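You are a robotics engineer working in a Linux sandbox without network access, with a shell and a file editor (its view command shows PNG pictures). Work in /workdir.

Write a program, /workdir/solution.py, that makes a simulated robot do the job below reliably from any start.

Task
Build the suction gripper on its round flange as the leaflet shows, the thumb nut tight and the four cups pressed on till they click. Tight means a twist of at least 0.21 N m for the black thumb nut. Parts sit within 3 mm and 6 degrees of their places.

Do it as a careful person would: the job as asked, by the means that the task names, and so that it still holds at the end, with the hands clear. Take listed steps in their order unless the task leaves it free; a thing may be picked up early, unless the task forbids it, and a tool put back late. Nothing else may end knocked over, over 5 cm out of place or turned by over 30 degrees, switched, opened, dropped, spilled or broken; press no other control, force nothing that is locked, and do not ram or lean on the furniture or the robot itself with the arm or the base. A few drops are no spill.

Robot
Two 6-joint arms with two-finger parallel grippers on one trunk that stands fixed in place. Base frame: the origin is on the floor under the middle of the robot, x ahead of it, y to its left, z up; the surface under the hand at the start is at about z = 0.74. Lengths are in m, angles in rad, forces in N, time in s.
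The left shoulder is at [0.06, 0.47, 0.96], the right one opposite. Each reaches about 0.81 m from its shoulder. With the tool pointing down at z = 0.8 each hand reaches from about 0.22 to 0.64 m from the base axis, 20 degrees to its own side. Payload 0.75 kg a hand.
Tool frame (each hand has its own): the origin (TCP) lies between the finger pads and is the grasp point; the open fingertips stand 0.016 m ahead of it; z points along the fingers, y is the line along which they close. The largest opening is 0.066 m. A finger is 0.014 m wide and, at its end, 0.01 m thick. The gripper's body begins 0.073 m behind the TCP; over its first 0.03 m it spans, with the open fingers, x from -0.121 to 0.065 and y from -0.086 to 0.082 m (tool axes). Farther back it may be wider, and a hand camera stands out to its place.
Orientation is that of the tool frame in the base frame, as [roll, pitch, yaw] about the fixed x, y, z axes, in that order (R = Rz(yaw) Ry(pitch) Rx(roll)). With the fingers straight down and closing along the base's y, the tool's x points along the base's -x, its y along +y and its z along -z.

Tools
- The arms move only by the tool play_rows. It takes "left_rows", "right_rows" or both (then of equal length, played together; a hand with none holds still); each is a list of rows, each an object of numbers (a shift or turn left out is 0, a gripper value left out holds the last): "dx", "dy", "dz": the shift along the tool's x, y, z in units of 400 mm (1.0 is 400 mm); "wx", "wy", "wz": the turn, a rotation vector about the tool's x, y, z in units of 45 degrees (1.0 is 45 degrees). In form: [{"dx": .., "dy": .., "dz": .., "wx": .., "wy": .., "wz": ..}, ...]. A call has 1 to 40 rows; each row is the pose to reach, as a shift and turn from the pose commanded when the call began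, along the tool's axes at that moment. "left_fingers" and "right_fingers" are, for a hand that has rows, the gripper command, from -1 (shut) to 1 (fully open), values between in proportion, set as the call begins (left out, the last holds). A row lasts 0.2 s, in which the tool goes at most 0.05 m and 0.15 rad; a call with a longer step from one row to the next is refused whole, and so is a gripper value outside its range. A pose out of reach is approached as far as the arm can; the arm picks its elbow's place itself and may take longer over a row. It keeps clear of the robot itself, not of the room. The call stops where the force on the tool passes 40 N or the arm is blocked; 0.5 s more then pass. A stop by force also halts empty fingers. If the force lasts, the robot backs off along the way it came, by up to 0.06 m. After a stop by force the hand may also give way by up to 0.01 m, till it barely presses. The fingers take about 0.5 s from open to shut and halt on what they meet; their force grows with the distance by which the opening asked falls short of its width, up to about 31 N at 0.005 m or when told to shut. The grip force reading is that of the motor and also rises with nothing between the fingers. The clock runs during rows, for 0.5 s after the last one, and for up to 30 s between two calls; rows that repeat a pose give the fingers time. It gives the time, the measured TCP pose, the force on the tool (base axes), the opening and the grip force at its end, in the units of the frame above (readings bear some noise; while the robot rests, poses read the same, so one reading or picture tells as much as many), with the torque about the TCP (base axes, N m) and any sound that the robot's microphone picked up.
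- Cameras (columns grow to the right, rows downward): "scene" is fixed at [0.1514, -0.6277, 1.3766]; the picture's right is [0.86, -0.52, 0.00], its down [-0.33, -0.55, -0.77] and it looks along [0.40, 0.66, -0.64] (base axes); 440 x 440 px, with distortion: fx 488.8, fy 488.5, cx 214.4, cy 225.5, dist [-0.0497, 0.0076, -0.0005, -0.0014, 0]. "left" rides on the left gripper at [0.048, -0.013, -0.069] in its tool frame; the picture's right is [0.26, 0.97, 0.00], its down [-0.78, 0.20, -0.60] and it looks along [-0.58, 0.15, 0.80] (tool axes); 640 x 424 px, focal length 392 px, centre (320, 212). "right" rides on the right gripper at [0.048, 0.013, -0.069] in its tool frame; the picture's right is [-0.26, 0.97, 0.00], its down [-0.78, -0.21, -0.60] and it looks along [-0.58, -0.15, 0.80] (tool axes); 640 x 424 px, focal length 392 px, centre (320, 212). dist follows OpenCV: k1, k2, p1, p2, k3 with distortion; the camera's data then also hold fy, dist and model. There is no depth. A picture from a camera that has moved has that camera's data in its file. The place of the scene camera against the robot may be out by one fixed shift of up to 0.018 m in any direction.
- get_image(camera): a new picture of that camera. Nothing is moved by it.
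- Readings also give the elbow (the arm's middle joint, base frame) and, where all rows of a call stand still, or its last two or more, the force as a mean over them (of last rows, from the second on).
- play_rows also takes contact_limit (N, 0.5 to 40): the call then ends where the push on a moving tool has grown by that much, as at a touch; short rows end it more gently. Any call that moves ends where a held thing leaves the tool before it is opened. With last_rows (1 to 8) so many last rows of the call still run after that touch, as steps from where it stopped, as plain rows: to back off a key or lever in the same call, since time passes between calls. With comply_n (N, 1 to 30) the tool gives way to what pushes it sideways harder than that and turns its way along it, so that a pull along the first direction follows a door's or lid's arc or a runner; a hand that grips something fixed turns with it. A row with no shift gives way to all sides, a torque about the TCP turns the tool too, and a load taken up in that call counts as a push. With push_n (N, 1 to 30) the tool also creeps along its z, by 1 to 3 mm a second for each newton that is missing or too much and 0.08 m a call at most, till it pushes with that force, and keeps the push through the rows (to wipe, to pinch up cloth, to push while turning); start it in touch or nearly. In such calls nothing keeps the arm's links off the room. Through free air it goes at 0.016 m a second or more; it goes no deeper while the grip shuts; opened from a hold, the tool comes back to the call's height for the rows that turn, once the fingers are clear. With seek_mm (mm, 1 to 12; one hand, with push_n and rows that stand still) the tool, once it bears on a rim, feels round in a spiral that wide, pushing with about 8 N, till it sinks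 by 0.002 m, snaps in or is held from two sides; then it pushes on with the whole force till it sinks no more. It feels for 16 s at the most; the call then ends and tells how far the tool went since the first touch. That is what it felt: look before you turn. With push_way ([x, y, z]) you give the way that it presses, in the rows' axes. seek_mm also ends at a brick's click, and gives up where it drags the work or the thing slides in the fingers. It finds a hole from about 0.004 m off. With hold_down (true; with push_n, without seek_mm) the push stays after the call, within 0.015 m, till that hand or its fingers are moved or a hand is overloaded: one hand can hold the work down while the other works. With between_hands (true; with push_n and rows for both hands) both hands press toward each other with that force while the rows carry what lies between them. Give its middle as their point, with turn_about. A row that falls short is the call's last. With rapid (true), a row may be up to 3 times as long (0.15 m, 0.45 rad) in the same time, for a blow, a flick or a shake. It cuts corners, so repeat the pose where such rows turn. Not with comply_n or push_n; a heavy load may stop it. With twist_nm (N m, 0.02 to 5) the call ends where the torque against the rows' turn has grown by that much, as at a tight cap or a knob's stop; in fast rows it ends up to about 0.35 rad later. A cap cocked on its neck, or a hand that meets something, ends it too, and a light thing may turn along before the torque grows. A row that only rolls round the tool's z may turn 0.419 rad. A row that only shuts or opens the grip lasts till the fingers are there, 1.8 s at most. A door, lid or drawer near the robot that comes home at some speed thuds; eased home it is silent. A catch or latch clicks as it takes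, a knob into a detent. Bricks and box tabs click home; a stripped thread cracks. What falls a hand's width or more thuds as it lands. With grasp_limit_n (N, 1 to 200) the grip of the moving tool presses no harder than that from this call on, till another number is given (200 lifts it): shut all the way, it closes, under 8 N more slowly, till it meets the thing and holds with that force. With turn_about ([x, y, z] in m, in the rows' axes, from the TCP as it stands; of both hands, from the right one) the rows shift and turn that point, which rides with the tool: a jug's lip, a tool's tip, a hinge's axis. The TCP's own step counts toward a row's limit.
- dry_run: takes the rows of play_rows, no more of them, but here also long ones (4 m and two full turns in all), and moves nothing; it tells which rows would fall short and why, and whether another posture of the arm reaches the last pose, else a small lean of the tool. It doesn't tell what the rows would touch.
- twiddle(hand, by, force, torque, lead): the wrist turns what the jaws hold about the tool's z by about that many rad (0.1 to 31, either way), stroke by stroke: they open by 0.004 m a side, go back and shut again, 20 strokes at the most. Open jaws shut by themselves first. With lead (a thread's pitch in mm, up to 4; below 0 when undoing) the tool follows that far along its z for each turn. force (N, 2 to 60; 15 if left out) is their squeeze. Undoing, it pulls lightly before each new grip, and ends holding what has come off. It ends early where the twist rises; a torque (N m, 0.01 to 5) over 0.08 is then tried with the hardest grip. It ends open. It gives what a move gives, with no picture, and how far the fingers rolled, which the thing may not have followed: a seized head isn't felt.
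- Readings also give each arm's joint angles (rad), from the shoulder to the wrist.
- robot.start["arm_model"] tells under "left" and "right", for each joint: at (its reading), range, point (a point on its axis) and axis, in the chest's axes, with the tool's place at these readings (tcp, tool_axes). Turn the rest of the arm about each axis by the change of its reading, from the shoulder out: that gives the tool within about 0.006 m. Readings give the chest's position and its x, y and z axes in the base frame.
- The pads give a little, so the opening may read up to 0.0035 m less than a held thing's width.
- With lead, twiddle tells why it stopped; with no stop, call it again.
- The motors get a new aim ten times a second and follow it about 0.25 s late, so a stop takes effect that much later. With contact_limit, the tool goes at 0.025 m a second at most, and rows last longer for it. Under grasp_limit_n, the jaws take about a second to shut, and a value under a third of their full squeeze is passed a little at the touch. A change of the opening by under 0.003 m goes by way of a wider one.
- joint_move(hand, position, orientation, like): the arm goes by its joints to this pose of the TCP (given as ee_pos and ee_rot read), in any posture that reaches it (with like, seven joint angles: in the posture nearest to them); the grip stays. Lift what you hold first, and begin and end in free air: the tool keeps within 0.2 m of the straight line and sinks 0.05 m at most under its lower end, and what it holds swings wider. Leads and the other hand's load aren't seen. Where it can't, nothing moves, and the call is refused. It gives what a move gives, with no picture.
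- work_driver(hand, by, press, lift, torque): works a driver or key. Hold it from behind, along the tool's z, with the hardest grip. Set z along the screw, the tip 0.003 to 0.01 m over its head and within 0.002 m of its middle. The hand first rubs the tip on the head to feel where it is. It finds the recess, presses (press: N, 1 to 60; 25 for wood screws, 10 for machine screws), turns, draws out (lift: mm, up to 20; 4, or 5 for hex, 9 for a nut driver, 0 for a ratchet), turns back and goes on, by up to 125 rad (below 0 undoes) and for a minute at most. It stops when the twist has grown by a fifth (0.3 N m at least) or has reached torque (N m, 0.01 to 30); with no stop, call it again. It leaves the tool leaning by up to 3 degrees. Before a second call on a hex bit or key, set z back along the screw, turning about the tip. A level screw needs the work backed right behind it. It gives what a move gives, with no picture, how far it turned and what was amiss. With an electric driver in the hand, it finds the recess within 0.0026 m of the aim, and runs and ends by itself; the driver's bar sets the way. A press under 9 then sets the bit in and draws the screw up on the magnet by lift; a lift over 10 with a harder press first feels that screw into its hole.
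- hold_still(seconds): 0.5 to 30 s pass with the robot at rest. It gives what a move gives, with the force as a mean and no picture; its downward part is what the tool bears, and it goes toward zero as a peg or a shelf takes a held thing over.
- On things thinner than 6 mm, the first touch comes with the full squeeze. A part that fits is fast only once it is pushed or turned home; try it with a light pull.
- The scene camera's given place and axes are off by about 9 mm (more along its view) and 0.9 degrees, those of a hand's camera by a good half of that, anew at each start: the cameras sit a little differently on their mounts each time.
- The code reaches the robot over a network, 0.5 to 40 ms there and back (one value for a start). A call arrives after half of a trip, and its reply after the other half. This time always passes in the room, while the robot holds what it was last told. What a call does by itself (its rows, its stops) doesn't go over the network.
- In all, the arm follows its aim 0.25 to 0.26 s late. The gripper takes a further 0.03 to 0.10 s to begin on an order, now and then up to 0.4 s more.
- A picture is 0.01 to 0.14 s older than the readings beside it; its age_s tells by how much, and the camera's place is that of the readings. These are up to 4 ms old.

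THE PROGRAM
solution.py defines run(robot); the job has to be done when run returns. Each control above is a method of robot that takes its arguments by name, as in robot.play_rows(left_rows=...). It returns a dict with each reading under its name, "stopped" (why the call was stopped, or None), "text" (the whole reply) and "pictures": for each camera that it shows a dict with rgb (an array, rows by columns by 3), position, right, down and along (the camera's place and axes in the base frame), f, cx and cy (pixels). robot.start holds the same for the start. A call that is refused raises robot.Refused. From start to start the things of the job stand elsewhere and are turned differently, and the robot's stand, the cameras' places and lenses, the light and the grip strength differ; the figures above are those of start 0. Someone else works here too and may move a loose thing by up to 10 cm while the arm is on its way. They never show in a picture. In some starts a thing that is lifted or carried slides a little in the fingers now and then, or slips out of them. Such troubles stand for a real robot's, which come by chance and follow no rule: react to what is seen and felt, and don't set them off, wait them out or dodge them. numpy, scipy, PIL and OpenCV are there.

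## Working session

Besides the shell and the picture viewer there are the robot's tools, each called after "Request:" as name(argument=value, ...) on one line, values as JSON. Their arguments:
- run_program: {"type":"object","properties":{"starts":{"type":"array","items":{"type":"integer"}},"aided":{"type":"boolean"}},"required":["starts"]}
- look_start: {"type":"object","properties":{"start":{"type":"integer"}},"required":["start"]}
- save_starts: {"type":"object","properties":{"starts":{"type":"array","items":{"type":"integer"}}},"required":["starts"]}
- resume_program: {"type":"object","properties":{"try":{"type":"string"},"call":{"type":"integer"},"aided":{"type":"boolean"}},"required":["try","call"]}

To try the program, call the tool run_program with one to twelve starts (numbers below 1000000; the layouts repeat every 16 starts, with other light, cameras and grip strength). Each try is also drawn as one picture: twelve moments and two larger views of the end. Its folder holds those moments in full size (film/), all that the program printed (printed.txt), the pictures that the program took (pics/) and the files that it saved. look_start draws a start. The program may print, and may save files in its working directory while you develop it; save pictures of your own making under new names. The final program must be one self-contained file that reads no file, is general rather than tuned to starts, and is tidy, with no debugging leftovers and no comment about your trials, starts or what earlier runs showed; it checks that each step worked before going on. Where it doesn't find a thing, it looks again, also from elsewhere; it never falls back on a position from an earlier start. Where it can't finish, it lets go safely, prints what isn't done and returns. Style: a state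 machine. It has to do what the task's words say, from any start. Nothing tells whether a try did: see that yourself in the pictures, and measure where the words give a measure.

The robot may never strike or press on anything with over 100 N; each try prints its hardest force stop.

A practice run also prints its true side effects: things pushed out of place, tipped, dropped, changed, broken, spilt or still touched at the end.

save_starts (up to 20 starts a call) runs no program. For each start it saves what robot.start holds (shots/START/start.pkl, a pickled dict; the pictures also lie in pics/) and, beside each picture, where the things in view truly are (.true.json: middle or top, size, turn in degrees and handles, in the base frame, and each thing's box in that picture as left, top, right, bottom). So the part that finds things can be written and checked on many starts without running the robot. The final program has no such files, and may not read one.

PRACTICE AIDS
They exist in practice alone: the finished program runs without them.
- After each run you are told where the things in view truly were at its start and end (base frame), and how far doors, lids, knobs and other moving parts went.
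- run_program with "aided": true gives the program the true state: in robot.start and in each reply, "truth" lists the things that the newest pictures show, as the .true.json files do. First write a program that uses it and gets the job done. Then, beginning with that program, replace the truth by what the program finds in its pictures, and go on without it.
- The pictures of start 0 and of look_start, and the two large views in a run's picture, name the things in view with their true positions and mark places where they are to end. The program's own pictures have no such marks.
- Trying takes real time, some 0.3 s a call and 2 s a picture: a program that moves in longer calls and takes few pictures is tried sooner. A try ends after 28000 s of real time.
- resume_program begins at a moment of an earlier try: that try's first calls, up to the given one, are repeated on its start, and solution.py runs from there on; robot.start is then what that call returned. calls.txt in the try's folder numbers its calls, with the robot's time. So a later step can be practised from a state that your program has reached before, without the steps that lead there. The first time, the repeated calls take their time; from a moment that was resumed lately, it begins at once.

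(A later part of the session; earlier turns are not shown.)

```bash
cd /workdir; cat src/a_math.py src/b_shapes.py
```

```text
"""Builds the suction gripper: pins, gasket, frame, washer, thumb nut, four cups.

Lengths are in mm and angles in rad; poses are 4x4 matrices in the base frame.
The hand cameras find the parts by fitting their edges. The same fits calibrate
the arms, whose readings are off by several degrees. A state machine (Job) then
mounts one part after the other and checks each by sight and by feel.
"""
import math
from collections import Counter
from dataclasses import dataclass, field, replace
from itertools import product

import cv2
import numpy as np

# ---------------------------------------------------------------- poses

UP = np.array([0.0, 0.0, 1.0])
DOWN = np.diag([-1.0, 1.0, -1.0])   # fingers straight down, camera towards -x
deg = math.radians
norm = np.linalg.norm


def rot_x(a):
    c, s = math.cos(a), math.sin(a)
    return np.array([[1, 0, 0], [0, c, -s], [0, s, c]])


def rot_y(a):
    c, s = math.cos(a), math.sin(a)
    return np.array([[c, 0, s], [0, 1, 0], [-s, 0, c]])


def rot_z(a):
    c, s = math.cos(a), math.sin(a)
    return np.array([[c, -s, 0], [s, c, 0], [0, 0, 1]])


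def rot(vector):
    return cv2.Rodrigues(np.asarray(vector, float))[0]


def rotvec(R):
    v = np.array([R[2, 1] - R[1, 2], R[0, 2] - R[2, 0], R[1, 0] - R[0, 1]]) / 2
    angle = math.atan2(norm(v), (np.trace(R) - 1) / 2)
    if angle > 3:
        return cv2.Rodrigues(np.ascontiguousarray(R))[0].ravel()
    return v / np.sinc(angle / math.pi)


def pose(R=None, p=(0, 0, 0)):
    T = np.eye(4)
    if R is not None:
        T[:3, :3] = R
    T[:3, 3] = p
    return T


def inv(T):
    return pose(T[:3, :3].T, -T[:3, :3].T @ T[:3, 3])


def apply(T, points):
    return np.asarray(points) @ T[:3, :3].T + T[:3, 3]


def shifted(T, by):
    return pose(T[:3, :3], T[:3, 3] + by)


def nudged(T, twist):
    """T shifted by twist[:3] and turned by twist[3:] about its origin, in the outer axes."""
    return pose(rot(twist[3:]) @ T[:3, :3], T[:3, 3] + twist[:3])


def gap(A, B):
    """The twist that nudges A to B."""
    return np.r_[B[:3, 3] - A[:3, 3], rotvec(B[:3, :3] @ A[:3, :3].T)]


def carry(a, b):
    """The matrix that turns a small twist about the point a into the same one about b."""
    A = np.eye(6)
    A[:3, 3:] = -np.cross(np.eye(3), b - a)
    return A


def unit(v):
    return v / (norm(v, axis=-1, keepdims=True) + 1e-12)


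def wrap(a, period=2 * math.pi):
    return (a + period / 2) % period - period / 2


def heading(v):
    return math.atan2(v[1], v[0])


def lean_of(T):
    """The angle between the z of T and the vertical."""
    return math.acos(np.clip(T[2, 2], -1, 1))


def turn_onto(a, b):
    """The least rotation that takes the unit vector a to b."""
    axis = np.cross(a, b)
    if norm(axis) < 1e-9:
        return np.eye(3) if a @ b > 0 else rot(unit(np.cross(a, [0.6, 0.8, 0.0])) * math.pi)
    return rot(unit(axis) * math.atan2(norm(axis), a @ b))


# ---------------------------------------------------------------- kinematics

SHOULDER = {"left": np.array([60.0, 470.0, 960.0]), "right": np.array([60.0, -470.0, 960.0])}
UPPER_ARM = np.array([59.6, 0.0, 300.0])
FOREARM = 300.0
WRIST_TO_TCP = 199.8
JOINT_LOW = np.array([-3.05, -1.81, 0.035, -3.05, -1.83, -3.05])
JOINT_HIGH = np.array([3.05, 1.22, 3.10, 3.05, 2.19, 3.05])


def forward(side, q):
    """The TCP pose for the six joint angles."""
    R = rot_z(q[0]) @ rot_y(q[1])
    p = SHOULDER[side] + R @ UPPER_ARM
    R = R @ rot_y(q[2])
    p = p + R[:, 2] * FOREARM
    R = R @ rot_z(q[3]) @ rot_y(q[4]) @ rot_z(q[5])
    return pose(R, p + R[:, 2] * WRIST_TO_TCP)


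def inverse(side, T):
    """Joint angles with the elbow up and the wrist bent down; a far pose gives a straight arm."""
    w = T[:3, 3] - WRIST_TO_TCP * T[:3, 2] - SHOULDER[side]
    upper, crank = norm(UPPER_ARM), math.atan2(UPPER_ARM[0], UPPER_ARM[2])
    bend = math.acos(np.clip((w @ w - upper ** 2 - FOREARM ** 2) / (2 * upper * FOREARM), -1, 1))
    waist = heading(w)
    shoulder = (math.atan2(math.hypot(w[0], w[1]), w[2]) - crank
                - math.atan2(FOREARM * math.sin(bend), upper + FOREARM * math.cos(bend)))
    M = (rot_z(waist) @ rot_y(shoulder + bend + crank)).T @ T[:3, :3]
    return np.array([waist, shoulder, bend + crank, math.atan2(M[1, 2], M[0, 2]),
                     math.acos(np.clip(M[2, 2], -1, 1)), math.atan2(M[2, 1], -M[2, 0])])


def read_pose(reply, side):
    roll, pitch, yaw = reply[side + "_ee_rot"]
    return pose(rot_z(yaw) @ rot_y(pitch) @ rot_x(roll), np.array(reply[side + "_ee_pos"]) * 1000)


# ---------------------------------------------------------------- shapes


def ring(x, y, z, r, spacing=2.0):
    """Points and tangents of a level circle."""
    n = max(14, int(2 * math.pi * r / spacing))
    a = (np.arange(n) + 0.5) * 2 * math.pi / n
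    return np.c_[x + r * np.cos(a), y + r * np.sin(a), z + 0 * a, -np.sin(a), np.cos(a), 0 * a]


def line(a, b, spacing=2.5):
    """Points and tangents of a straight edge."""
    a, b = np.array(a, float), np.array(b, float)
    n = max(2, int(norm(b - a) / spacing))
    u = (np.arange(n)[:, None] + 0.5) / n
    return np.c_[a + (b - a) * u, np.tile(unit(b - a), (n, 1))]


def outline(x0, x1, y0, y1, z, spacing=2.5):
    c = [(x0, y0, z), (x1, y0, z), (x1, y1, z), (x0, y1, z)]
    return np.vstack([line(c[i - 1], c[i], spacing) for i in range(4)])


def uprights(x0, x1, y0, y1, z0, z1):
    return np.vstack([line((x, y, z0), (x, y, z1)) for x in (x0, x1) for y in (y0, y1)])


class Shape:
    """A solid of boxes (x0, x1, y0, y1, z0, z1) and cones (x, y, r0, r1, z0, z1), and its edges."""

    def __init__(self, edges, boxes=(), cones=(), period=0.0):
        self.edges = np.vstack(edges)
        self.boxes = np.array(boxes, float).reshape(-1, 6)
        self.cones = np.array(cones, float).reshape(-1, 6)
        self.period = period    # the turn after which it looks the same; 0 if it is round
        skins = [np.vstack([outline(*b[:4], z, 5)[:, :3] for z in b[4:]]) for b in self.boxes]
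        skins += [np.vstack([ring(x, y, z0, r0)[:, :3], ring(x, y, z1, r1)[:, :3]])
                  for x, y, r0, r1, z0, z1 in self.cones]
        self.flanks = np.array([(x, y, r0 + (r1 - r0) * (z - z0) / (z1 - z0), z, (r1 - r0) / (z1 - z0))
                                for x, y, r0, r1, z0, z1 in self.cones if z1 - z0 > 4.5
                                for z in np.arange(z0 + 0.8, z1 - 0.5, 1.5)]).reshape(-1, 5).T
        self.skins = skins
        self.skin = np.vstack(skins)
        self.height = self.skin[:, 2].max()
        self.radius = norm(self.skin[:, :2], axis=1).max()
        self.middle = np.array([0, 0, self.height / 2])
        self.size = math.hypot(self.radius, self.height / 2)

    def contours(self, eye):
        """The fixed edges and the silhouette lines of the cones, as seen from the eye."""
        x, y, r, z, slope = self.flanks
        ex, ey = eye[0] - x, eye[1] - y
        cosine = (r + slope * (eye[2] - z)) / (np.hypot(ex, ey) + 1e-9)
        angles = np.arctan2(ey, ex) + np.array([[-1], [1]]) * np.arccos(np.minimum(np.maximum(cosine, -1), 1))
        c, s = np.cos(angles), np.sin(angles)
        flanks = np.stack([x + r * c, y + r * s, z + 0 * c, slope * c, slope * s, 1 + 0 * c], -1)
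        return np.concatenate([self.edges, *flanks[:, np.abs(cosine) < 1]])

    def hides(self, points, eye, skin=0.06):
        """Which points this solid hides from the eye."""
        p = points.T
        d = eye[:, None] - p + 1e-9
        hidden = np.zeros(len(points), bool)
        if len(self.boxes):
            t0, t1 = (self.boxes[:, ::2, None] + skin - p) / d, (self.boxes[:, 1::2, None] - skin - p) / d
            near, far = np.minimum(t0, t1).max(1), np.maximum(t0, t1).min(1)
            hidden |= (np.maximum(near, 0) < np.minimum(far, 1)).any(0)
        if len(self.cones):
            x, y, r0, r1, z0, z1 = self.cones.T[:, :, None]
            t0, t1 = (z0 + skin - p[2]) / d[2], (z1 - skin - p[2]) / d[2]
            near, far = np.maximum(np.minimum(t0, t1), 0), np.minimum(np.maximum(t0, t1), 1)
            slope = (r1 - r0) / (z1 - z0)
            x, y, r, dr = p[0] - x, p[1] - y, r0 - skin + slope * (p[2] - z0), slope * d[2]
            a, b, c = d[0] ** 2 + d[1] ** 2 - dr ** 2, x * d[0] + y * d[1] - r * dr, x * x + y * y - r * r
            t = np.array([near, far, np.minimum(np.maximum(-b / (a + 1e-9), near), far)])
            hidden |= ((near < far) & (((a * t + 2 * b) * t + c).min(0) < 0)).any(0)
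        return hidden

    def distance(self, points, skip=0):
        """Roughly how far the points are from the solid, leaving out its first few boxes."""
        best = np.full(len(points), np.inf)
        for b in self.boxes[skip:]:
            best = np.minimum(best, norm(np.maximum(np.maximum(b[::2] - points, points - b[1::2]), 0), axis=1))
        for x, y, r0, r1, z0, z1 in self.cones:
            z = np.clip(points[:, 2], z0, z1)
            out = np.hypot(points[:, 0] - x, points[:, 1] - y) - r0 - (r1 - r0) * (z - z0) / (z1 - z0)
            best = np.minimum(best, np.hypot(np.maximum(out, 0), points[:, 2] - z))
        return best


HOLE_X = 27.0       # the pins stand this far to either side of the stud
BLOCK_TOP = 42.0
STUD_TOP = 74.0
BARBS = [(x, y) for x in (-55.0, 55.0) for y in (-34.0, 34.0)]
BARB_TOP = 36.0
BOARD_PEGS = [(x, 30.0) for x in (-75.0, -25.0, 25.0, 75.0)]

SHAPES = {
    "flange": Shape(
        [ring(0, 0, 9.6, 51.7, 3.5), outline(-38, 38, -19.9, 19.9, BLOCK_TOP), uprights(-38, 38, -19.9, 19.9, 12, 40)]
        + [ring(x, 0, BLOCK_TOP, 4.2, 1.3) for x in (-HOLE_X, HOLE_X)]
        + [ring(x, y, 11.2, 4.85) for x in (-20, 20) for y in (-36, 36)],
        boxes=[(-38, 38, -19.9, 19.9, 9.6, BLOCK_TOP)],
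        cones=[(0, 0, 51.7, 51.7, 0, 9.6), (0, 0, 3.7, 3.7, BLOCK_TOP, STUD_TOP)], period=math.pi),
    "pin": Shape([ring(0, 0, 30, 2.85, 1), ring(0, 0, 29, 3.95, 1.2), ring(0, 0, 1, 3.95), ring(0, 0, 0, 2.85)],
                 cones=[(0, 0, 2.85, 3.95, 0, 1), (0, 0, 3.95, 3.95, 1, 29), (0, 0, 3.95, 2.85, 29, 30)]),
    "gasket": Shape(
        [outline(-37.8, 37.8, -16.8, 16.8, 3.9)] + [ring(x, 0, 3.9, 4.75, 1.5) for x in (-HOLE_X, 0, HOLE_X)],
        boxes=[(-37.8, 37.8, -16.8, 16.8, 0, 3.9)], period=math.pi),
    "frame": Shape(
        [line((-45, y, 11.3), (45, y, 11.3)) for y in (-15.9, 15.9)]
        + [line((s * 64.8, -45.7, 11.3), (s * 64.8, 45.7, 11.3)) for s in (-1, 1)]
        + [line((s * 45, t * 16, 11.3), (s * 45, t * 45.7, 11.3)) for s in (-1, 1) for t in (-1, 1)]
        + [line((s * 45, t * 45.7, 11.3), (s * 64.8, t * 45.7, 11.3)) for s in (-1, 1) for t in (-1, 1)]
        + [ring(x, 0, 11.3, 4.5, 1.3) for x in (-HOLE_X, 0, HOLE_X)]
        + [ring(x, y, 35.3, 3.4) for x, y in BARBS],
        boxes=[(-45, 45, -15.9, 15.9, 0, 11.3), (-64.8, -45, -45.7, 45.7, 0, 11.3), (45, 64.8, -45.7, 45.7, 0, 11.3)],
        cones=[c for x, y in BARBS for c in ((x, y, 6.05, 6.05, 17, 24.9), (x, y, 3.4, 3.4, 24.9, 35.3),
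                                             (x, y, 7.5, 7.5, 12.6, 17))], period=math.pi),
    "washer": Shape([ring(0, 0, 4, 12, 1.5), ring(0, 0, 4, 4.1, 1.2)], cones=[(0, 0, 12, 12, 0, 4)]),
    "nut": Shape([ring(0, 0, 15, 15.7), ring(0, 0, 0, 15.7), ring(0, 0, 15, 4, 1.2), ring(0, 0, 0, 4, 1.2)],
                 cones=[(0, 0, 15.7, 15.7, 0, 15)]),
    "cup": Shape([ring(0, 0, 27.4, 16.6), ring(0, 0, 15.5, 14.2), ring(0, 0, 0, 8.35)],
                 cones=[(0, 0, 8.35, 8.35, 0, 12.5), (0, 0, 8.35, 14.2, 12.5, 15.5),
                        (0, 0, 14.2, 7.7, 15.5, 19.3), (0, 0, 7.7, 16.6, 19.3, 27.4)]),
    "board": Shape(
        [outline(-100, 100, -60, 60, 8, 4), outline(-90, -0.2, -45, -21, 17.8, 4), outline(46, 57.7, -52, -15, 17.8, 4)]
        + [ring(x, -33, 17.8, 4.5) for x in (-70, -25)],
        boxes=[(-100, 100, -60, 60, 0, 8), (-90, -0.2, -45, -21, 8, 17.8), (46, 57.7, -52, -15, 8, 17.8)],
        cones=[(x, y, 3.5, 3.5, 8, 17.8) for x, y in BOARD_PEGS], period=2 * math.pi),
    "rest": Shape([outline(-21.9, 21.9, -19.8, 19.8, 13.8), uprights(-21.9, 21.9, -19.8, 19.8, 0, 13.8)],
                  boxes=[(-21.9, 21.9, -19.8, 19.8, 0, 13.8)], period=math.pi),
}


@dataclass
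class Kind:
    """How things of one kind show in a picture, and how they may lie."""
    count: int
    colour: str
    level: float        # the height of the coloured patch
    area: float         # and its size
    tips: tuple = ()    # the angles (degrees) by which one may lie tipped, besides upright
    clear: float = 0.7          # the support beyond which no other pose need be tried
    off_colour: float = 0.3     # what an edge counts that lacks the colour


KINDS = {
    "board": Kind(1, "wood", 8, 24000),
    "flange": Kind(1, "metal", 14, 9500),
    "frame": Kind(1, "blue", 9, 7200, (12, 25, 90, 180), 0.55),
    "gasket": Kind(1, "red", 5, 2500, (15, 30, 45, 65)),
    "cup": Kind(4, "orange", 19, 1050, (70, 180, 35, 110, 145)),
    "rest": Kind(1, "wood", 9, 2200, (), 0.6),
    "nut": Kind(1, "black", 9, 1000, (20, 45, 90), 0.5),
    "washer": Kind(1, "metal", 3, 450, (20, 45, 70)),
    "pin": Kind(2, "metal", 29.5, 55, (90, 65), 0.5, 0.8),
}


@dataclass(eq=False)
class Thing:
    kind: str
    pose: np.ndarray
    tipped: bool = False
    riders: list = field(default_factory=list)      # the parts mounted on it

    @property
    def shape(self):
        return SHAPES[self.kind]

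    @property
    def middle(self):
        return apply(self.pose, self.shape.middle)

    @property
    def skin(self):
        return apply(self.pose, self.shape.skin)

    @property
    def group(self):
        return [self] + self.riders

    def distance(self, points, skip=0):
        return self.shape.distance(apply(inv(self.pose), points), skip)

    def put(self, T):
        """Gives the thing a new pose; its riders go along."""
        motion = T @ inv(self.pose)
        for thing in self.riders:
            thing.pose = motion @ thing.pose
        self.pose = T


# One finger in the tool frame, with y counted from its pad: its corners and its sharpest edges.
TIP = np.array([3.3, 0.0, 16.2])    # the middle between the fingertips
FINGER = np.array([(-1.6, 0, 16.2), (8.3, 0, 16.2), (8.3, 2, 16.2), (-1.6, 2, 16.2), (14.3, 15.3, -14),
                   (-28.4, 7.4, -58), (8.3, 7.4, -58), (23, 34.7, -58), (-28.4, 34.7, -58)])
FINGER_EDGES = np.vstack([line((-2.3, 0.15, 14.2), (-18.29, 4.6, -30), 1.5), line((0, 0, 16.24), (7, 0, 16.24), 0.6),
                          line((8.87, 3.33, 13), (14.25, 15.25, -14), 1.2)])


def both_fingers(points, opening):
    """Points of one finger (with or without tangents), placed on either finger."""
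    placed = points.copy()
    placed[:, 1] += opening / 2
    return placed, placed * np.array([1, -1, 1, 1, -1, 1])[:points.shape[1]]
```

```bash
cd /workdir; cat src/c_view.py src/f_arm.py
```

```text
# ---------------------------------------------------------------- pictures and edge fitting


TABLE = 740.0
CELL = 2.0      # the chart is a picture of the table from above, with columns along x and rows along y
CHART_FROM, CHART_SIZE = np.array([120.0, -620.0]), (370, 620)


@dataclass
class Match:
    """Model points, the picture edges found for them, and those edges' normals."""
    points: np.ndarray
    found: np.ndarray
    normals: np.ndarray
    tried: int


class View:
    """One picture of a hand camera, with the joint readings at which it was taken."""

    def __init__(self, picture, side, joints, opening):
        self.side, self.joints, self.opening = side, joints, opening
        self.rgb = np.ascontiguousarray(picture["rgb"])
        self.f = picture["f"]
        self.centre = np.array([picture["cx"], picture["cy"]]) - 0.5
        self.size = np.array(self.rgb.shape[1::-1])
        self.camera = np.eye(4)
        self.tool = np.eye(4)
        self.blind = np.zeros(self.rgb.shape[:2], bool)
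        self.slip = np.zeros(6)     # what the camera's pose differs by from the arm's model
        self.white = np.ones(3)     # what the camera reads for a grey as light as the mat
        self.smooth = cv2.GaussianBlur(np.sqrt(self.rgb.astype(np.float32) + 8) * 22, (0, 0), 0.7)
        self._flow, self._colours = {}, {}

    def cover_fingers(self):
        cover = np.zeros(self.blind.shape, np.uint8)
        for corners in both_fingers(FINGER, self.opening):
            hull = cv2.convexHull(np.rint(self.project(apply(self.tool, corners))).astype(np.int32))
            cv2.fillConvexPoly(cover, hull, 1)
        self.blind = cv2.dilate(cover, np.ones((7, 7), np.uint8)) > 0

    def cover(self, things):
        self.blind = self.blind | self.silhouettes(things, 4)
        self._flow, self._colours = {}, {}

    def mat_white(self):
        """The white balance that the green mat gives, if enough of it is in view."""
        r, g, b = np.moveaxis(self.rgb[::6, ::6].astype(float), 2, 0)
        mat = (g > 1.1 * r) & (g > 1.02 * b) & (g > 50)
        return np.median(np.c_[r[mat], g[mat], b[mat]], 0) / (0.81, 1, 0.85) if mat.mean() > 0.08 else None

    def coloured(self, name):
        if not self._colours:
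            r, g, b = np.moveaxis(cv2.GaussianBlur(self.rgb, (0, 0), 1.0) / self.white.astype(np.float32), 2, 0)
            grey = (np.abs(r - g) < 0.1 * g + 0.02) & (np.abs(b - g) < 0.13 * g + 0.02)
            self._colours = {
                "mat": (g > 1.11 * r) & (g > 1.05 * b),
                "orange": (r > 1.24 * g) & (b < (0.4 + 0.12 * g) * g) & (r > 0.4),
                "red": (r > 1.75 * g) & (b > 0.6 * g) & (r > 0.35),
                "blue": (b > 1.3 * g) & (b > 1.7 * r) & (b > 0.25),
                "wood": (r > 1.1 * g) & (r < 1.7 * g) & (b > 0.47 * g) & (b < 0.85 * g),
                "black": grey & (g < 0.72),
                "metal": grey & (g > 0.5)}
        return self._colours[name] & ~self.blind

    def tint(self, colour):
        """2 on or next to that colour, 0 behind the fingers, 1 elsewhere."""
        if ("tint", colour) not in self._colours:
            grown = cv2.dilate(self.coloured(colour).astype(np.uint8), np.ones((7, 7), np.uint8))
            self._colours["tint", colour] = (grown + 1) * ~self.blind
        return self._colours["tint", colour]

    @property
    def eye(self):
        return self.camera[:3, 3]

    def pixels(self, local):
        return self.centre + self.f * local[..., :2] / np.maximum(local[..., 2:], 1.0)

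    def project(self, points):
        return self.pixels(apply(inv(self.camera), points))

    def rays(self, uv):
        uv = np.asarray(uv, float)
        return np.concatenate([(uv - self.centre) / self.f, np.ones_like(uv[..., :1])], -1) @ self.camera[:3, :3].T

    def on_level(self, uv, z):
        """Where the rays through the pixels meet the level z."""
        d = self.rays(uv)
        return self.eye + d * (z - self.eye[2]) / np.minimum(d[..., 2:], -1e-3)

    def at(self, image, uv):
        ij = np.minimum(np.maximum(uv + 0.5, 0), self.size - 1).astype(int)
        return image[ij[..., 1], ij[..., 0]]

    def shows(self, uv, margin=3):
        """Which pixels are in the picture and not behind a finger."""
        return ((uv > margin) & (uv < self.size - 1 - margin)).all(-1) & ~self.at(self.blind, uv)

    def flow(self, blur):
        """Edge directions as complex numbers of twice the angle; their size is 1 on clear edges."""
        if blur not in self._flow:
            gx = cv2.Sobel(self.smooth, cv2.CV_32F, 1, 0) / 8
            gy = cv2.Sobel(self.smooth, cv2.CV_32F, 0, 1) / 8
            xx, xy, yy = (cv2.GaussianBlur(a.sum(2), (0, 0), blur) for a in (gx * gx, gx * gy, gy * gy))
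            self._flow[blur] = ((xx - yy + 2j * xy) / (xx + yy + 16 / blur) * ~self.blind).astype(np.complex64)
        return self._flow[blur]

    def trace(self, edges, T):
        """Pixels and picture normals of edge points that are given in the frame T."""
        local = inv(self.camera) @ T
        uv = self.pixels(apply(local, edges[:, :3]))
        along = unit(self.pixels(apply(local, edges[:, :3] + 0.1 * edges[:, 3:])) - uv)
        return uv, along[:, ::-1] * (-1, 1)

    def facing(self, thing, others=()):
        """The edge points of the thing that neither it nor the others hide."""
        eye = apply(inv(thing.pose), self.eye)
        edges = thing.shape.contours(eye)
        edges = edges[~thing.shape.hides(edges[:, :3], eye)]
        for other in self.in_front(thing, others):
            into = inv(other.pose)
            edges = edges[~other.shape.hides(apply(into @ thing.pose, edges[:, :3]), apply(into, self.eye))]
        return edges[apply(inv(self.camera) @ thing.pose, edges[:, :3])[:, 2] > 30]

    def in_front(self, thing, others):
        """Those of the others that may hide some of the thing."""
        things = [thing] + [other for other in others if other is not thing]
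        rays = np.array([t.middle for t in things]) - self.eye
        spread = np.array([t.shape.size for t in things]) / norm(rays, axis=1)
        overlap = norm(unit(rays) - unit(rays[0]), axis=1) < 1.1 * (spread + spread[0])
        return [other for other, near in zip(things[1:], overlap[1:]) if near]

    def match(self, edges, T, reach):
        """Looks across each edge, up to reach pixels, for the nearest clear step in colour."""
        uv, normals = self.trace(edges, T)
        seen = self.shows(uv)
        edges, uv, normals = edges[seen], uv[seen], normals[seen]
        if not len(uv):
            return Match(edges[:, :3], uv, normals, 0)
        steps = np.arange(-reach - 1, reach + 1.01, 0.5)
        grid = (uv[:, None] + normals[:, None] * steps[:, None]).astype(np.float32)
        along = (normals[:, None, ::-1] * (-1, 1)).astype(np.float32)
        profile = sum(cv2.remap(self.smooth, grid + k * along, None, cv2.INTER_LINEAR,
                                borderMode=cv2.BORDER_REPLICATE) for k in (-1, 0, 1)) / 3
        slope, steps = norm(profile[:, 2:] - profile[:, :-2], axis=2), steps[1:-1]
        peak = slope[:, 1:-1] * ((slope[:, 1:-1] >= slope[:, 2:]) & (slope[:, 1:-1] >= slope[:, :-2]))
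        best = (np.minimum(peak, 25 + 0.1 * peak) * np.exp(-1.4 * (steps[1:-1] / reach) ** 2)).argmax(1)
        k = np.arange(len(best))
        a, b, c = slope[k, best], slope[k, best + 1], slope[k, best + 2]
        offset = steps[best + 1] + 0.5 * np.clip(0.5 * (a - c) / (a - 2 * b + c - 1e-9), -0.5, 0.5)
        found = uv + normals * offset[:, None]
        good = (peak[k, best] > 4.5) & self.shows(found)
        return Match(edges[good, :3], found[good], normals[good], len(uv))

    def misfit(self, match, T):
        """The pixel errors of a match, and their derivatives by a nudge of T."""
        arms = match.points @ T[:3, :3].T
        local = apply(inv(self.camera), arms + T[:3, 3])
        errors = ((self.pixels(local) - match.found) * match.normals).sum(1)
        depth = local[:, 2:]
        slope = self.f / depth * np.c_[match.normals, -(match.normals * local[:, :2]).sum(1, keepdims=True) / depth]
        slope = slope @ self.camera[:3, :3].T
        return errors, np.c_[slope, np.cross(arms, slope)]

    def equations(self, match, T, scale):
        """Robust normal equations of a match for a nudge of T."""
        errors, J = self.misfit(match, T)
        weights = 1 / (1 + (errors / scale) ** 2) / (1 + scale ** 2)
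        return J.T @ (J * weights[:, None]), J.T @ (weights * errors)

    def best_shift(self, edges, T, reach):
        """The score and the pixel shift at which the edges best line up with the picture."""
        uv, normals = self.trace(edges, T)
        near = (np.abs(uv - self.centre) < self.size / 2 + reach / 2).all(1)
        if near.sum() < 8:
            return 0.0, np.zeros(2)
        every = 1 + near.sum() // 250
        uv, normals = uv[near][::every], normals[near][::every]
        stride = 1 if reach <= 12 else 2
        steps = np.arange(-reach, reach + 1, stride)
        pad = 2 * reach + 2
        flow = np.pad(self.flow(float(stride)), pad)
        ij = np.rint(uv).astype(int) + pad
        turn = ((normals[:, 0] - 1j * normals[:, 1]) ** 2).astype(np.complex64)
        scores = np.einsum("k,kij->ij", turn, flow[ij[:, 1, None, None] + steps[:, None],
                                                   ij[:, 0, None, None] + steps]).real
        scores *= 1 - 0.08 * (steps[:, None] ** 2 + steps ** 2) / reach ** 2
        i, j = np.unravel_index(scores.argmax(), scores.shape)
        return float(scores[i, j]) * every, np.array([steps[j], steps[i]], float)

    def support(self, thing, others, offsets, blur):
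        """For each offset of the thing: how many of its edge points the picture bears out, and how many it shows."""
        edges = self.facing(thing, others)
        if not len(edges):
            return np.zeros((2, len(offsets)))
        edges = edges[::1 + len(edges) * len(offsets) // 12000]
        normals = self.trace(edges, thing.pose)[1]
        points = apply(inv(self.camera) @ thing.pose, edges[:, :3]).T.astype(np.float32)
        x, y, z = points[:, None] + (offsets @ self.camera[:3, :3]).T.astype(np.float32)[:, :, None]
        z = np.maximum(z, 1) / np.float32(self.f)
        u, v = x / z + np.float32(self.centre[0]), y / z + np.float32(self.centre[1])
        flow = cv2.remap(self.flow(blur).view(np.float32).reshape(*self.blind.shape, 2), u, v, cv2.INTER_NEAREST)
        tint = cv2.remap(self.tint(KINDS[thing.kind].colour), u, v, cv2.INTER_NEAREST)
        weights = np.array([0, KINDS[thing.kind].off_colour, 1], np.float32)[tint]
        turn = (normals[:, 0] + 1j * normals[:, 1]) ** 2
        return ((flow[..., 0] * weights) @ turn.real + (flow[..., 1] * weights) @ turn.imag), (tint > 0).sum(1)

    def sees(self, thing):
        local = apply(inv(self.camera) @ thing.pose, thing.shape.skin[::5])
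        return bool((self.shows(self.pixels(local)) & (local[:, 2] > 30) & (local[:, 2] < 520)).any())

    def silhouettes(self, things, margin):
        cover = np.zeros(self.blind.shape, np.uint8)
        for thing in filter(self.sees, things):
            for skin in thing.shape.skins:
                uv = np.clip(self.project(apply(thing.pose, skin)), -3000, 3000)
                cv2.fillConvexPoly(cover, cv2.convexHull(np.rint(uv).astype(np.int32)), 1)
        return cv2.dilate(cover, np.ones((2 * margin + 1,) * 2, np.uint8)) > 0

    def from_above(self, image, z):
        """The image laid out on the chart of the table, as if all in it were at the level z."""
        to_camera = inv(self.camera)[:3] @ np.array([[CELL, 0, CHART_FROM[0]], [0, CELL, CHART_FROM[1]],
                                                     [0, 0, z], [0, 0, 1]])
        lens = np.array([[self.f, 0, self.centre[0]], [0, self.f, self.centre[1]], [0, 0, 1]])
        a, b, c = to_camera[2].astype(np.float32)
        depth = a * np.arange(CHART_SIZE[0], dtype=np.float32) + b * np.arange(CHART_SIZE[1], dtype=np.float32)[:, None] + c
        laid = cv2.warpPerspective(image.astype(np.float32), lens @ to_camera, CHART_SIZE,
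                                   flags=cv2.INTER_LINEAR | cv2.WARP_INVERSE_MAP)
        return laid * (np.maximum(np.minimum(2.6 - depth / 200, 1), 0) * (depth > 30))[..., None]

    def blobs(self, kind):
        """Middle pixels of the patches in full view that have the colour and size of that kind of thing."""
        looks = KINDS[kind]
        count, labels, stats, middles = cv2.connectedComponentsWithStats(self.coloured(looks.colour).astype(np.uint8))
        for k in np.flatnonzero(stats[1:, 4] > 20) + 1:
            a, b, c = self.on_level(middles[k] + [(0, 0), (1, 0), (0, 1)], TABLE + looks.level)
            if 0.6 < stats[k, 4] * norm(np.cross(b - a, c - a)) / looks.area < 1.7 and norm(a - self.eye) < 450:
                patch = (labels == k).astype(np.uint8)
                rim = np.argwhere(cv2.dilate(patch, np.ones((9, 9), np.uint8)) > patch)[:, ::-1]
                if self.shows(rim, 0).all() and self.at(self.coloured("mat"), rim).mean() > 0.25:
                    yield middles[k]

# ---------------------------------------------------------------- arms

# Spread of an arm's errors: base shift, base tilt, joint zeros, camera shift, camera turn.
ERROR_SPREAD = np.r_[6, 5, 2, np.radians([0.35, 0.35, 1.2, 0.15, 0.15, 3.5, 2.5, 1.5]),
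                     7, 5, 7, np.radians([0.6, 0.6, 0.7])]
# How far each joint's aim has to lead it when it turns back, stands and turns on; and the misses not worth a move.
LEADS = np.array([[-3.3, -36, -12, -3, -4.5, -3.3], [0, -12, -3, 0, 0, 0], [3.3, -2, 3, 3, 4, 3.3]]) / 1000
NEAR_ENOUGH = np.array([1.2, 1.5, 1.5, 1, 1, 3]) / 1000
WIDEST = 66.0
PRESSING = 8.0      # an upward force beyond this is not the joints' friction


class Arm:
    """One arm, moved in true coordinates by way of its calibration."""

    def __init__(self, robot, side):
        self.robot, self.side = robot, side
        self.reply = robot.start
        self.errors = np.zeros(len(ERROR_SPREAD))
        self.expected = self.errors.copy()              # what is known of them before any part is seen
        self.certainty = np.diag(ERROR_SPREAD ** -2)
        self.white = np.full(3, 130.0)
        self.aim = self.joints      # the joint angles last commanded, as far as they are known
        self.clicks = 0             # how many were heard while this arm moved
        picture = robot.start["pictures"][side]
        u, _, v = np.linalg.svd(np.c_[picture["right"], picture["down"], picture["along"]])
        self.given_mount = inv(read_pose(robot.start, side)) @ pose(u @ v, np.array(picture["position"]) * 1000)

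    # calibration

    def base(self, errors):
        R, shoulder = rot(np.r_[errors[3:5], 0]), SHOULDER[self.side]
        return pose(R, shoulder + errors[:3] - R @ shoulder)

    def tool_at(self, joints, errors=None):
        errors = self.errors if errors is None else errors
        return self.base(errors) @ forward(self.side, joints + errors[5:11])

    def mount(self, errors=None):
        return nudged(self.given_mount, (self.errors if errors is None else errors)[11:])

    def sensitivity(self, joints):
        """How the camera's pose changes with each of the errors."""
        camera, steps = self.tool_at(joints) @ self.mount(), ERROR_SPREAD * 1e-3
        return np.array([gap(camera, self.tool_at(joints, e) @ self.mount(e))
                         for e in self.errors + np.diag(steps)]).T / steps

    def joints_for(self, T):
        return inverse(self.side, inv(self.base(self.errors)) @ T) - self.errors[5:11]

    def slack(self, T):
        """How far the pose keeps the joints from their limits and the arm from being straight."""
        q = self.joints_for(T)
        return min((q - JOINT_LOW).min(), (JOINT_HIGH - q).min(), q[2] - 0.3, q[4] - 0.15)

    def facing(self, p, lean=0.0, roll=0.0):
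        """The pose at p that leans away from the shoulder; at roll 0 the camera is on the shoulder's side."""
        return pose(rot_z(heading(np.asarray(p) - SHOULDER[self.side])) @ rot_y(-lean) @ rot_z(roll) @ DOWN, p)

    # readings

    @property
    def joints(self):
        return inverse(self.side, read_pose(self.reply, self.side))

    @property
    def tool(self):
        return self.tool_at(self.joints)

    @property
    def opening(self):
        return self.reply[self.side + "_gripper_width"] * 1000

    @property
    def force(self):
        return np.array(self.reply[self.side + "_ft_force"])

    @property
    def torque(self):
        return np.array(self.reply[self.side + "_wrist_torque"])

    # motion

    def play(self, path, opening=None, **options):
        """Plays joint aims as rows. Returns False if a touch or a limit ended them early."""
        options = dict(options)
        if opening is not None:
            options[self.side + "_fingers"] = float(np.clip(2 * opening / WIDEST - 1, -1, 1))
        path = self.fill(path)
        while len(path):
            start, rows = inv(forward(self.side, self.aim)), []
            for q in path[:40]:
                step = start @ forward(self.side, q)
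                turn = rotvec(step[:3, :3])
                if rows and norm(turn) > 2.7:
                    break
                rows.append(dict(zip(("dx", "dy", "dz", "wx", "wy", "wz"),
                                     np.r_[step[:3, 3] / 400, turn / deg(45)].tolist())))
            self.reply = self.robot.play_rows(**{self.side + "_rows": rows}, **options)
            self.clicks += any(sound in self.reply["text"].partition("heard:")[2] for sound in ("snap", "click"))
            if self.reply["stopped"] or "is now the measured" in self.reply["text"]:
                self.aim = self.joints
                return False
            self.aim, path = np.array(path[len(rows) - 1]), path[len(rows):]
        return True

    def fill(self, path):
        """The path with further aims put in wherever a step is too long for one row."""
        filled = [self.aim]
        for q in path:
            last = filled[-1]
            step = gap(forward(self.side, last), forward(self.side, q))
            count = math.ceil(max(norm(step[:3]) / 46, norm(step[3:]) / 0.14, 1))
            filled += [last + (q - last) * (k + 1) / count for k in range(count)]
        return filled[1:]

    def straight(self, start, end, pace=40.0):
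        """Joint aims that take the TCP along a straight line, at most pace mm a row."""
        A, B = self.tool_at(start), self.tool_at(end)
        swing = rotvec(turn_onto(A[:3, 2], B[:3, 2]))
        turn = norm(swing) + abs(end[5] - start[5]) + abs(end[0] - start[0]) + abs(end[3] - start[3])
        count = math.ceil(max(norm(B[:3, 3] - A[:3, 3]) / pace, turn / 0.13, 1))
        path = []
        for u in np.arange(1, count + 1) / count:
            q = self.joints_for(pose(rot(swing * u) @ A[:3, :3], A[:3, 3] + (B[:3, 3] - A[:3, 3]) * u))
            path.append(np.r_[q[:5], start[5] + (end[5] - start[5]) * u])
        return path

    def follow(self, path, **options):
        """Takes the joints along the path, leading each by as much as its friction holds it back."""
        at = self.joints
        aims = []
        for q in path:
            way = (np.sign(q - at) * (np.abs(q - at) > NEAR_ENOUGH)).astype(int)
            at = np.where(way, q, at)
            aims.append(at + LEADS[way + 1, range(6)])
        if not self.play(aims + aims[-1:], **options):
            return False
        if self.force[2] < PRESSING:
            miss = self.joints - at     # it tells that the commanded pose is not quite where it was thought to be
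            self.aim = self.aim + 0.6 * np.clip(miss, -0.03, 0.03) * ((way != 0) | (np.abs(miss) > 0.003))
        return True

    def move(self, *poses, pace=40.0, **options):
        path = [self.joints]
        for T in poses:
            path += self.straight(path[-1], self.joints_for(T), pace)
        return self.follow(path[1:], **options)

    def jump(self, T):
        """Goes to a pose in free air by the joints; after that the commanded pose is known exactly."""
        self.aim = self.joints_for(T)
        T = forward(self.side, self.aim)
        angles = [math.atan2(T[2, 1], T[2, 2]), -math.asin(T[2, 0]), math.atan2(T[1, 0], T[0, 0])]
        self.reply = self.robot.joint_move(hand=self.side, position=(T[:3, 3] / 1000).tolist(), orientation=angles,
                                           like=self.reply[self.side + "_joint angles"])

    def push(self, newtons, way=-UP, rows=5, **options):
        """Creeps that way till the tool pushes with that force."""
        self.play([self.aim] * rows, push_n=newtons, push_way=(way @ self.tool[:3, :3]).tolist(), **options)
        self.aim = self.joints

    def roll(self, angle, pace, newtons, twist):
        """Rolls the hand clockwise while it pushes, at most till that twist. Returns the twist that was reached."""
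        path = [self.aim + np.r_[np.zeros(5), turn] for turn in np.linspace(0, angle, 1 + math.ceil(angle / pace))[1:]]
        free = self.play(path, push_n=newtons, twist_nm=twist)
        self.aim = self.joints
        log('   roll', free, 'q5 %.2f' % self.joints[5], 'z %.1f' % self.tool[2, 3], state(self), tail(self))  # dev
        return max(self.torque[2], 0 if free else twist)

    def grip(self, opening, rows=4):
        """Eases off whatever the tool presses on and sets the fingers."""
        self.follow([self.joints])
        self.follow([self.joints] * rows, opening=opening)

    def look(self):
        return self.view(self.robot.get_image(camera=self.side)["pictures"][self.side])

    def view(self, picture):
        view = View(picture, self.side, self.joints, self.opening)
        white = view.mat_white()
        view.white = self.white = self.white if white is None else white
        self.place(view)
        return view

    def place(self, view):
        view.tool = self.tool_at(view.joints)
        view.camera = view.tool @ self.mount()
        view.cover_fingers()
        view.camera = nudged(view.camera, view.slip)

    def find_mount(self, views):
        """Places the camera on the hand by the fully open fingers, which alone stay sharp in the mean picture."""
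        mean = np.mean([view.rgb for view in views], 0).astype(np.uint8)
        view = View(dict(self.robot.start["pictures"][self.side], rgb=mean), self.side, self.joints, WIDEST)
        view.camera, tool = self.given_mount, np.eye(4)
        fingers = both_fingers(FINGER_EDGES, WIDEST)
        edges = np.vstack(fingers)
        uv, normals = view.trace(edges, tool)
        shifts = np.repeat([view.best_shift(finger, tool, 60)[1] for finger in fingers], len(FINGER_EDGES), 0)
        match = Match(edges[:, :3], uv + shifts, normals, len(edges))
        prior = np.diag(ERROR_SPREAD[11:] ** -2)
        for reach in (60, 60, 12, 8, 5, 3, 2, 2):
            if reach < 60:
                match = view.match(edges, tool, reach)
            H, b = view.equations(match, tool, reach / 4)
            A = -carry(view.eye, np.zeros(3))
            self.errors[11:] -= np.linalg.solve(A.T @ H @ A + prior, A.T @ b + prior @ self.errors[11:])
            view.camera = self.mount()
        self.expected = self.errors.copy()
        self.certainty[11:, 11:] += A.T @ H @ A
```

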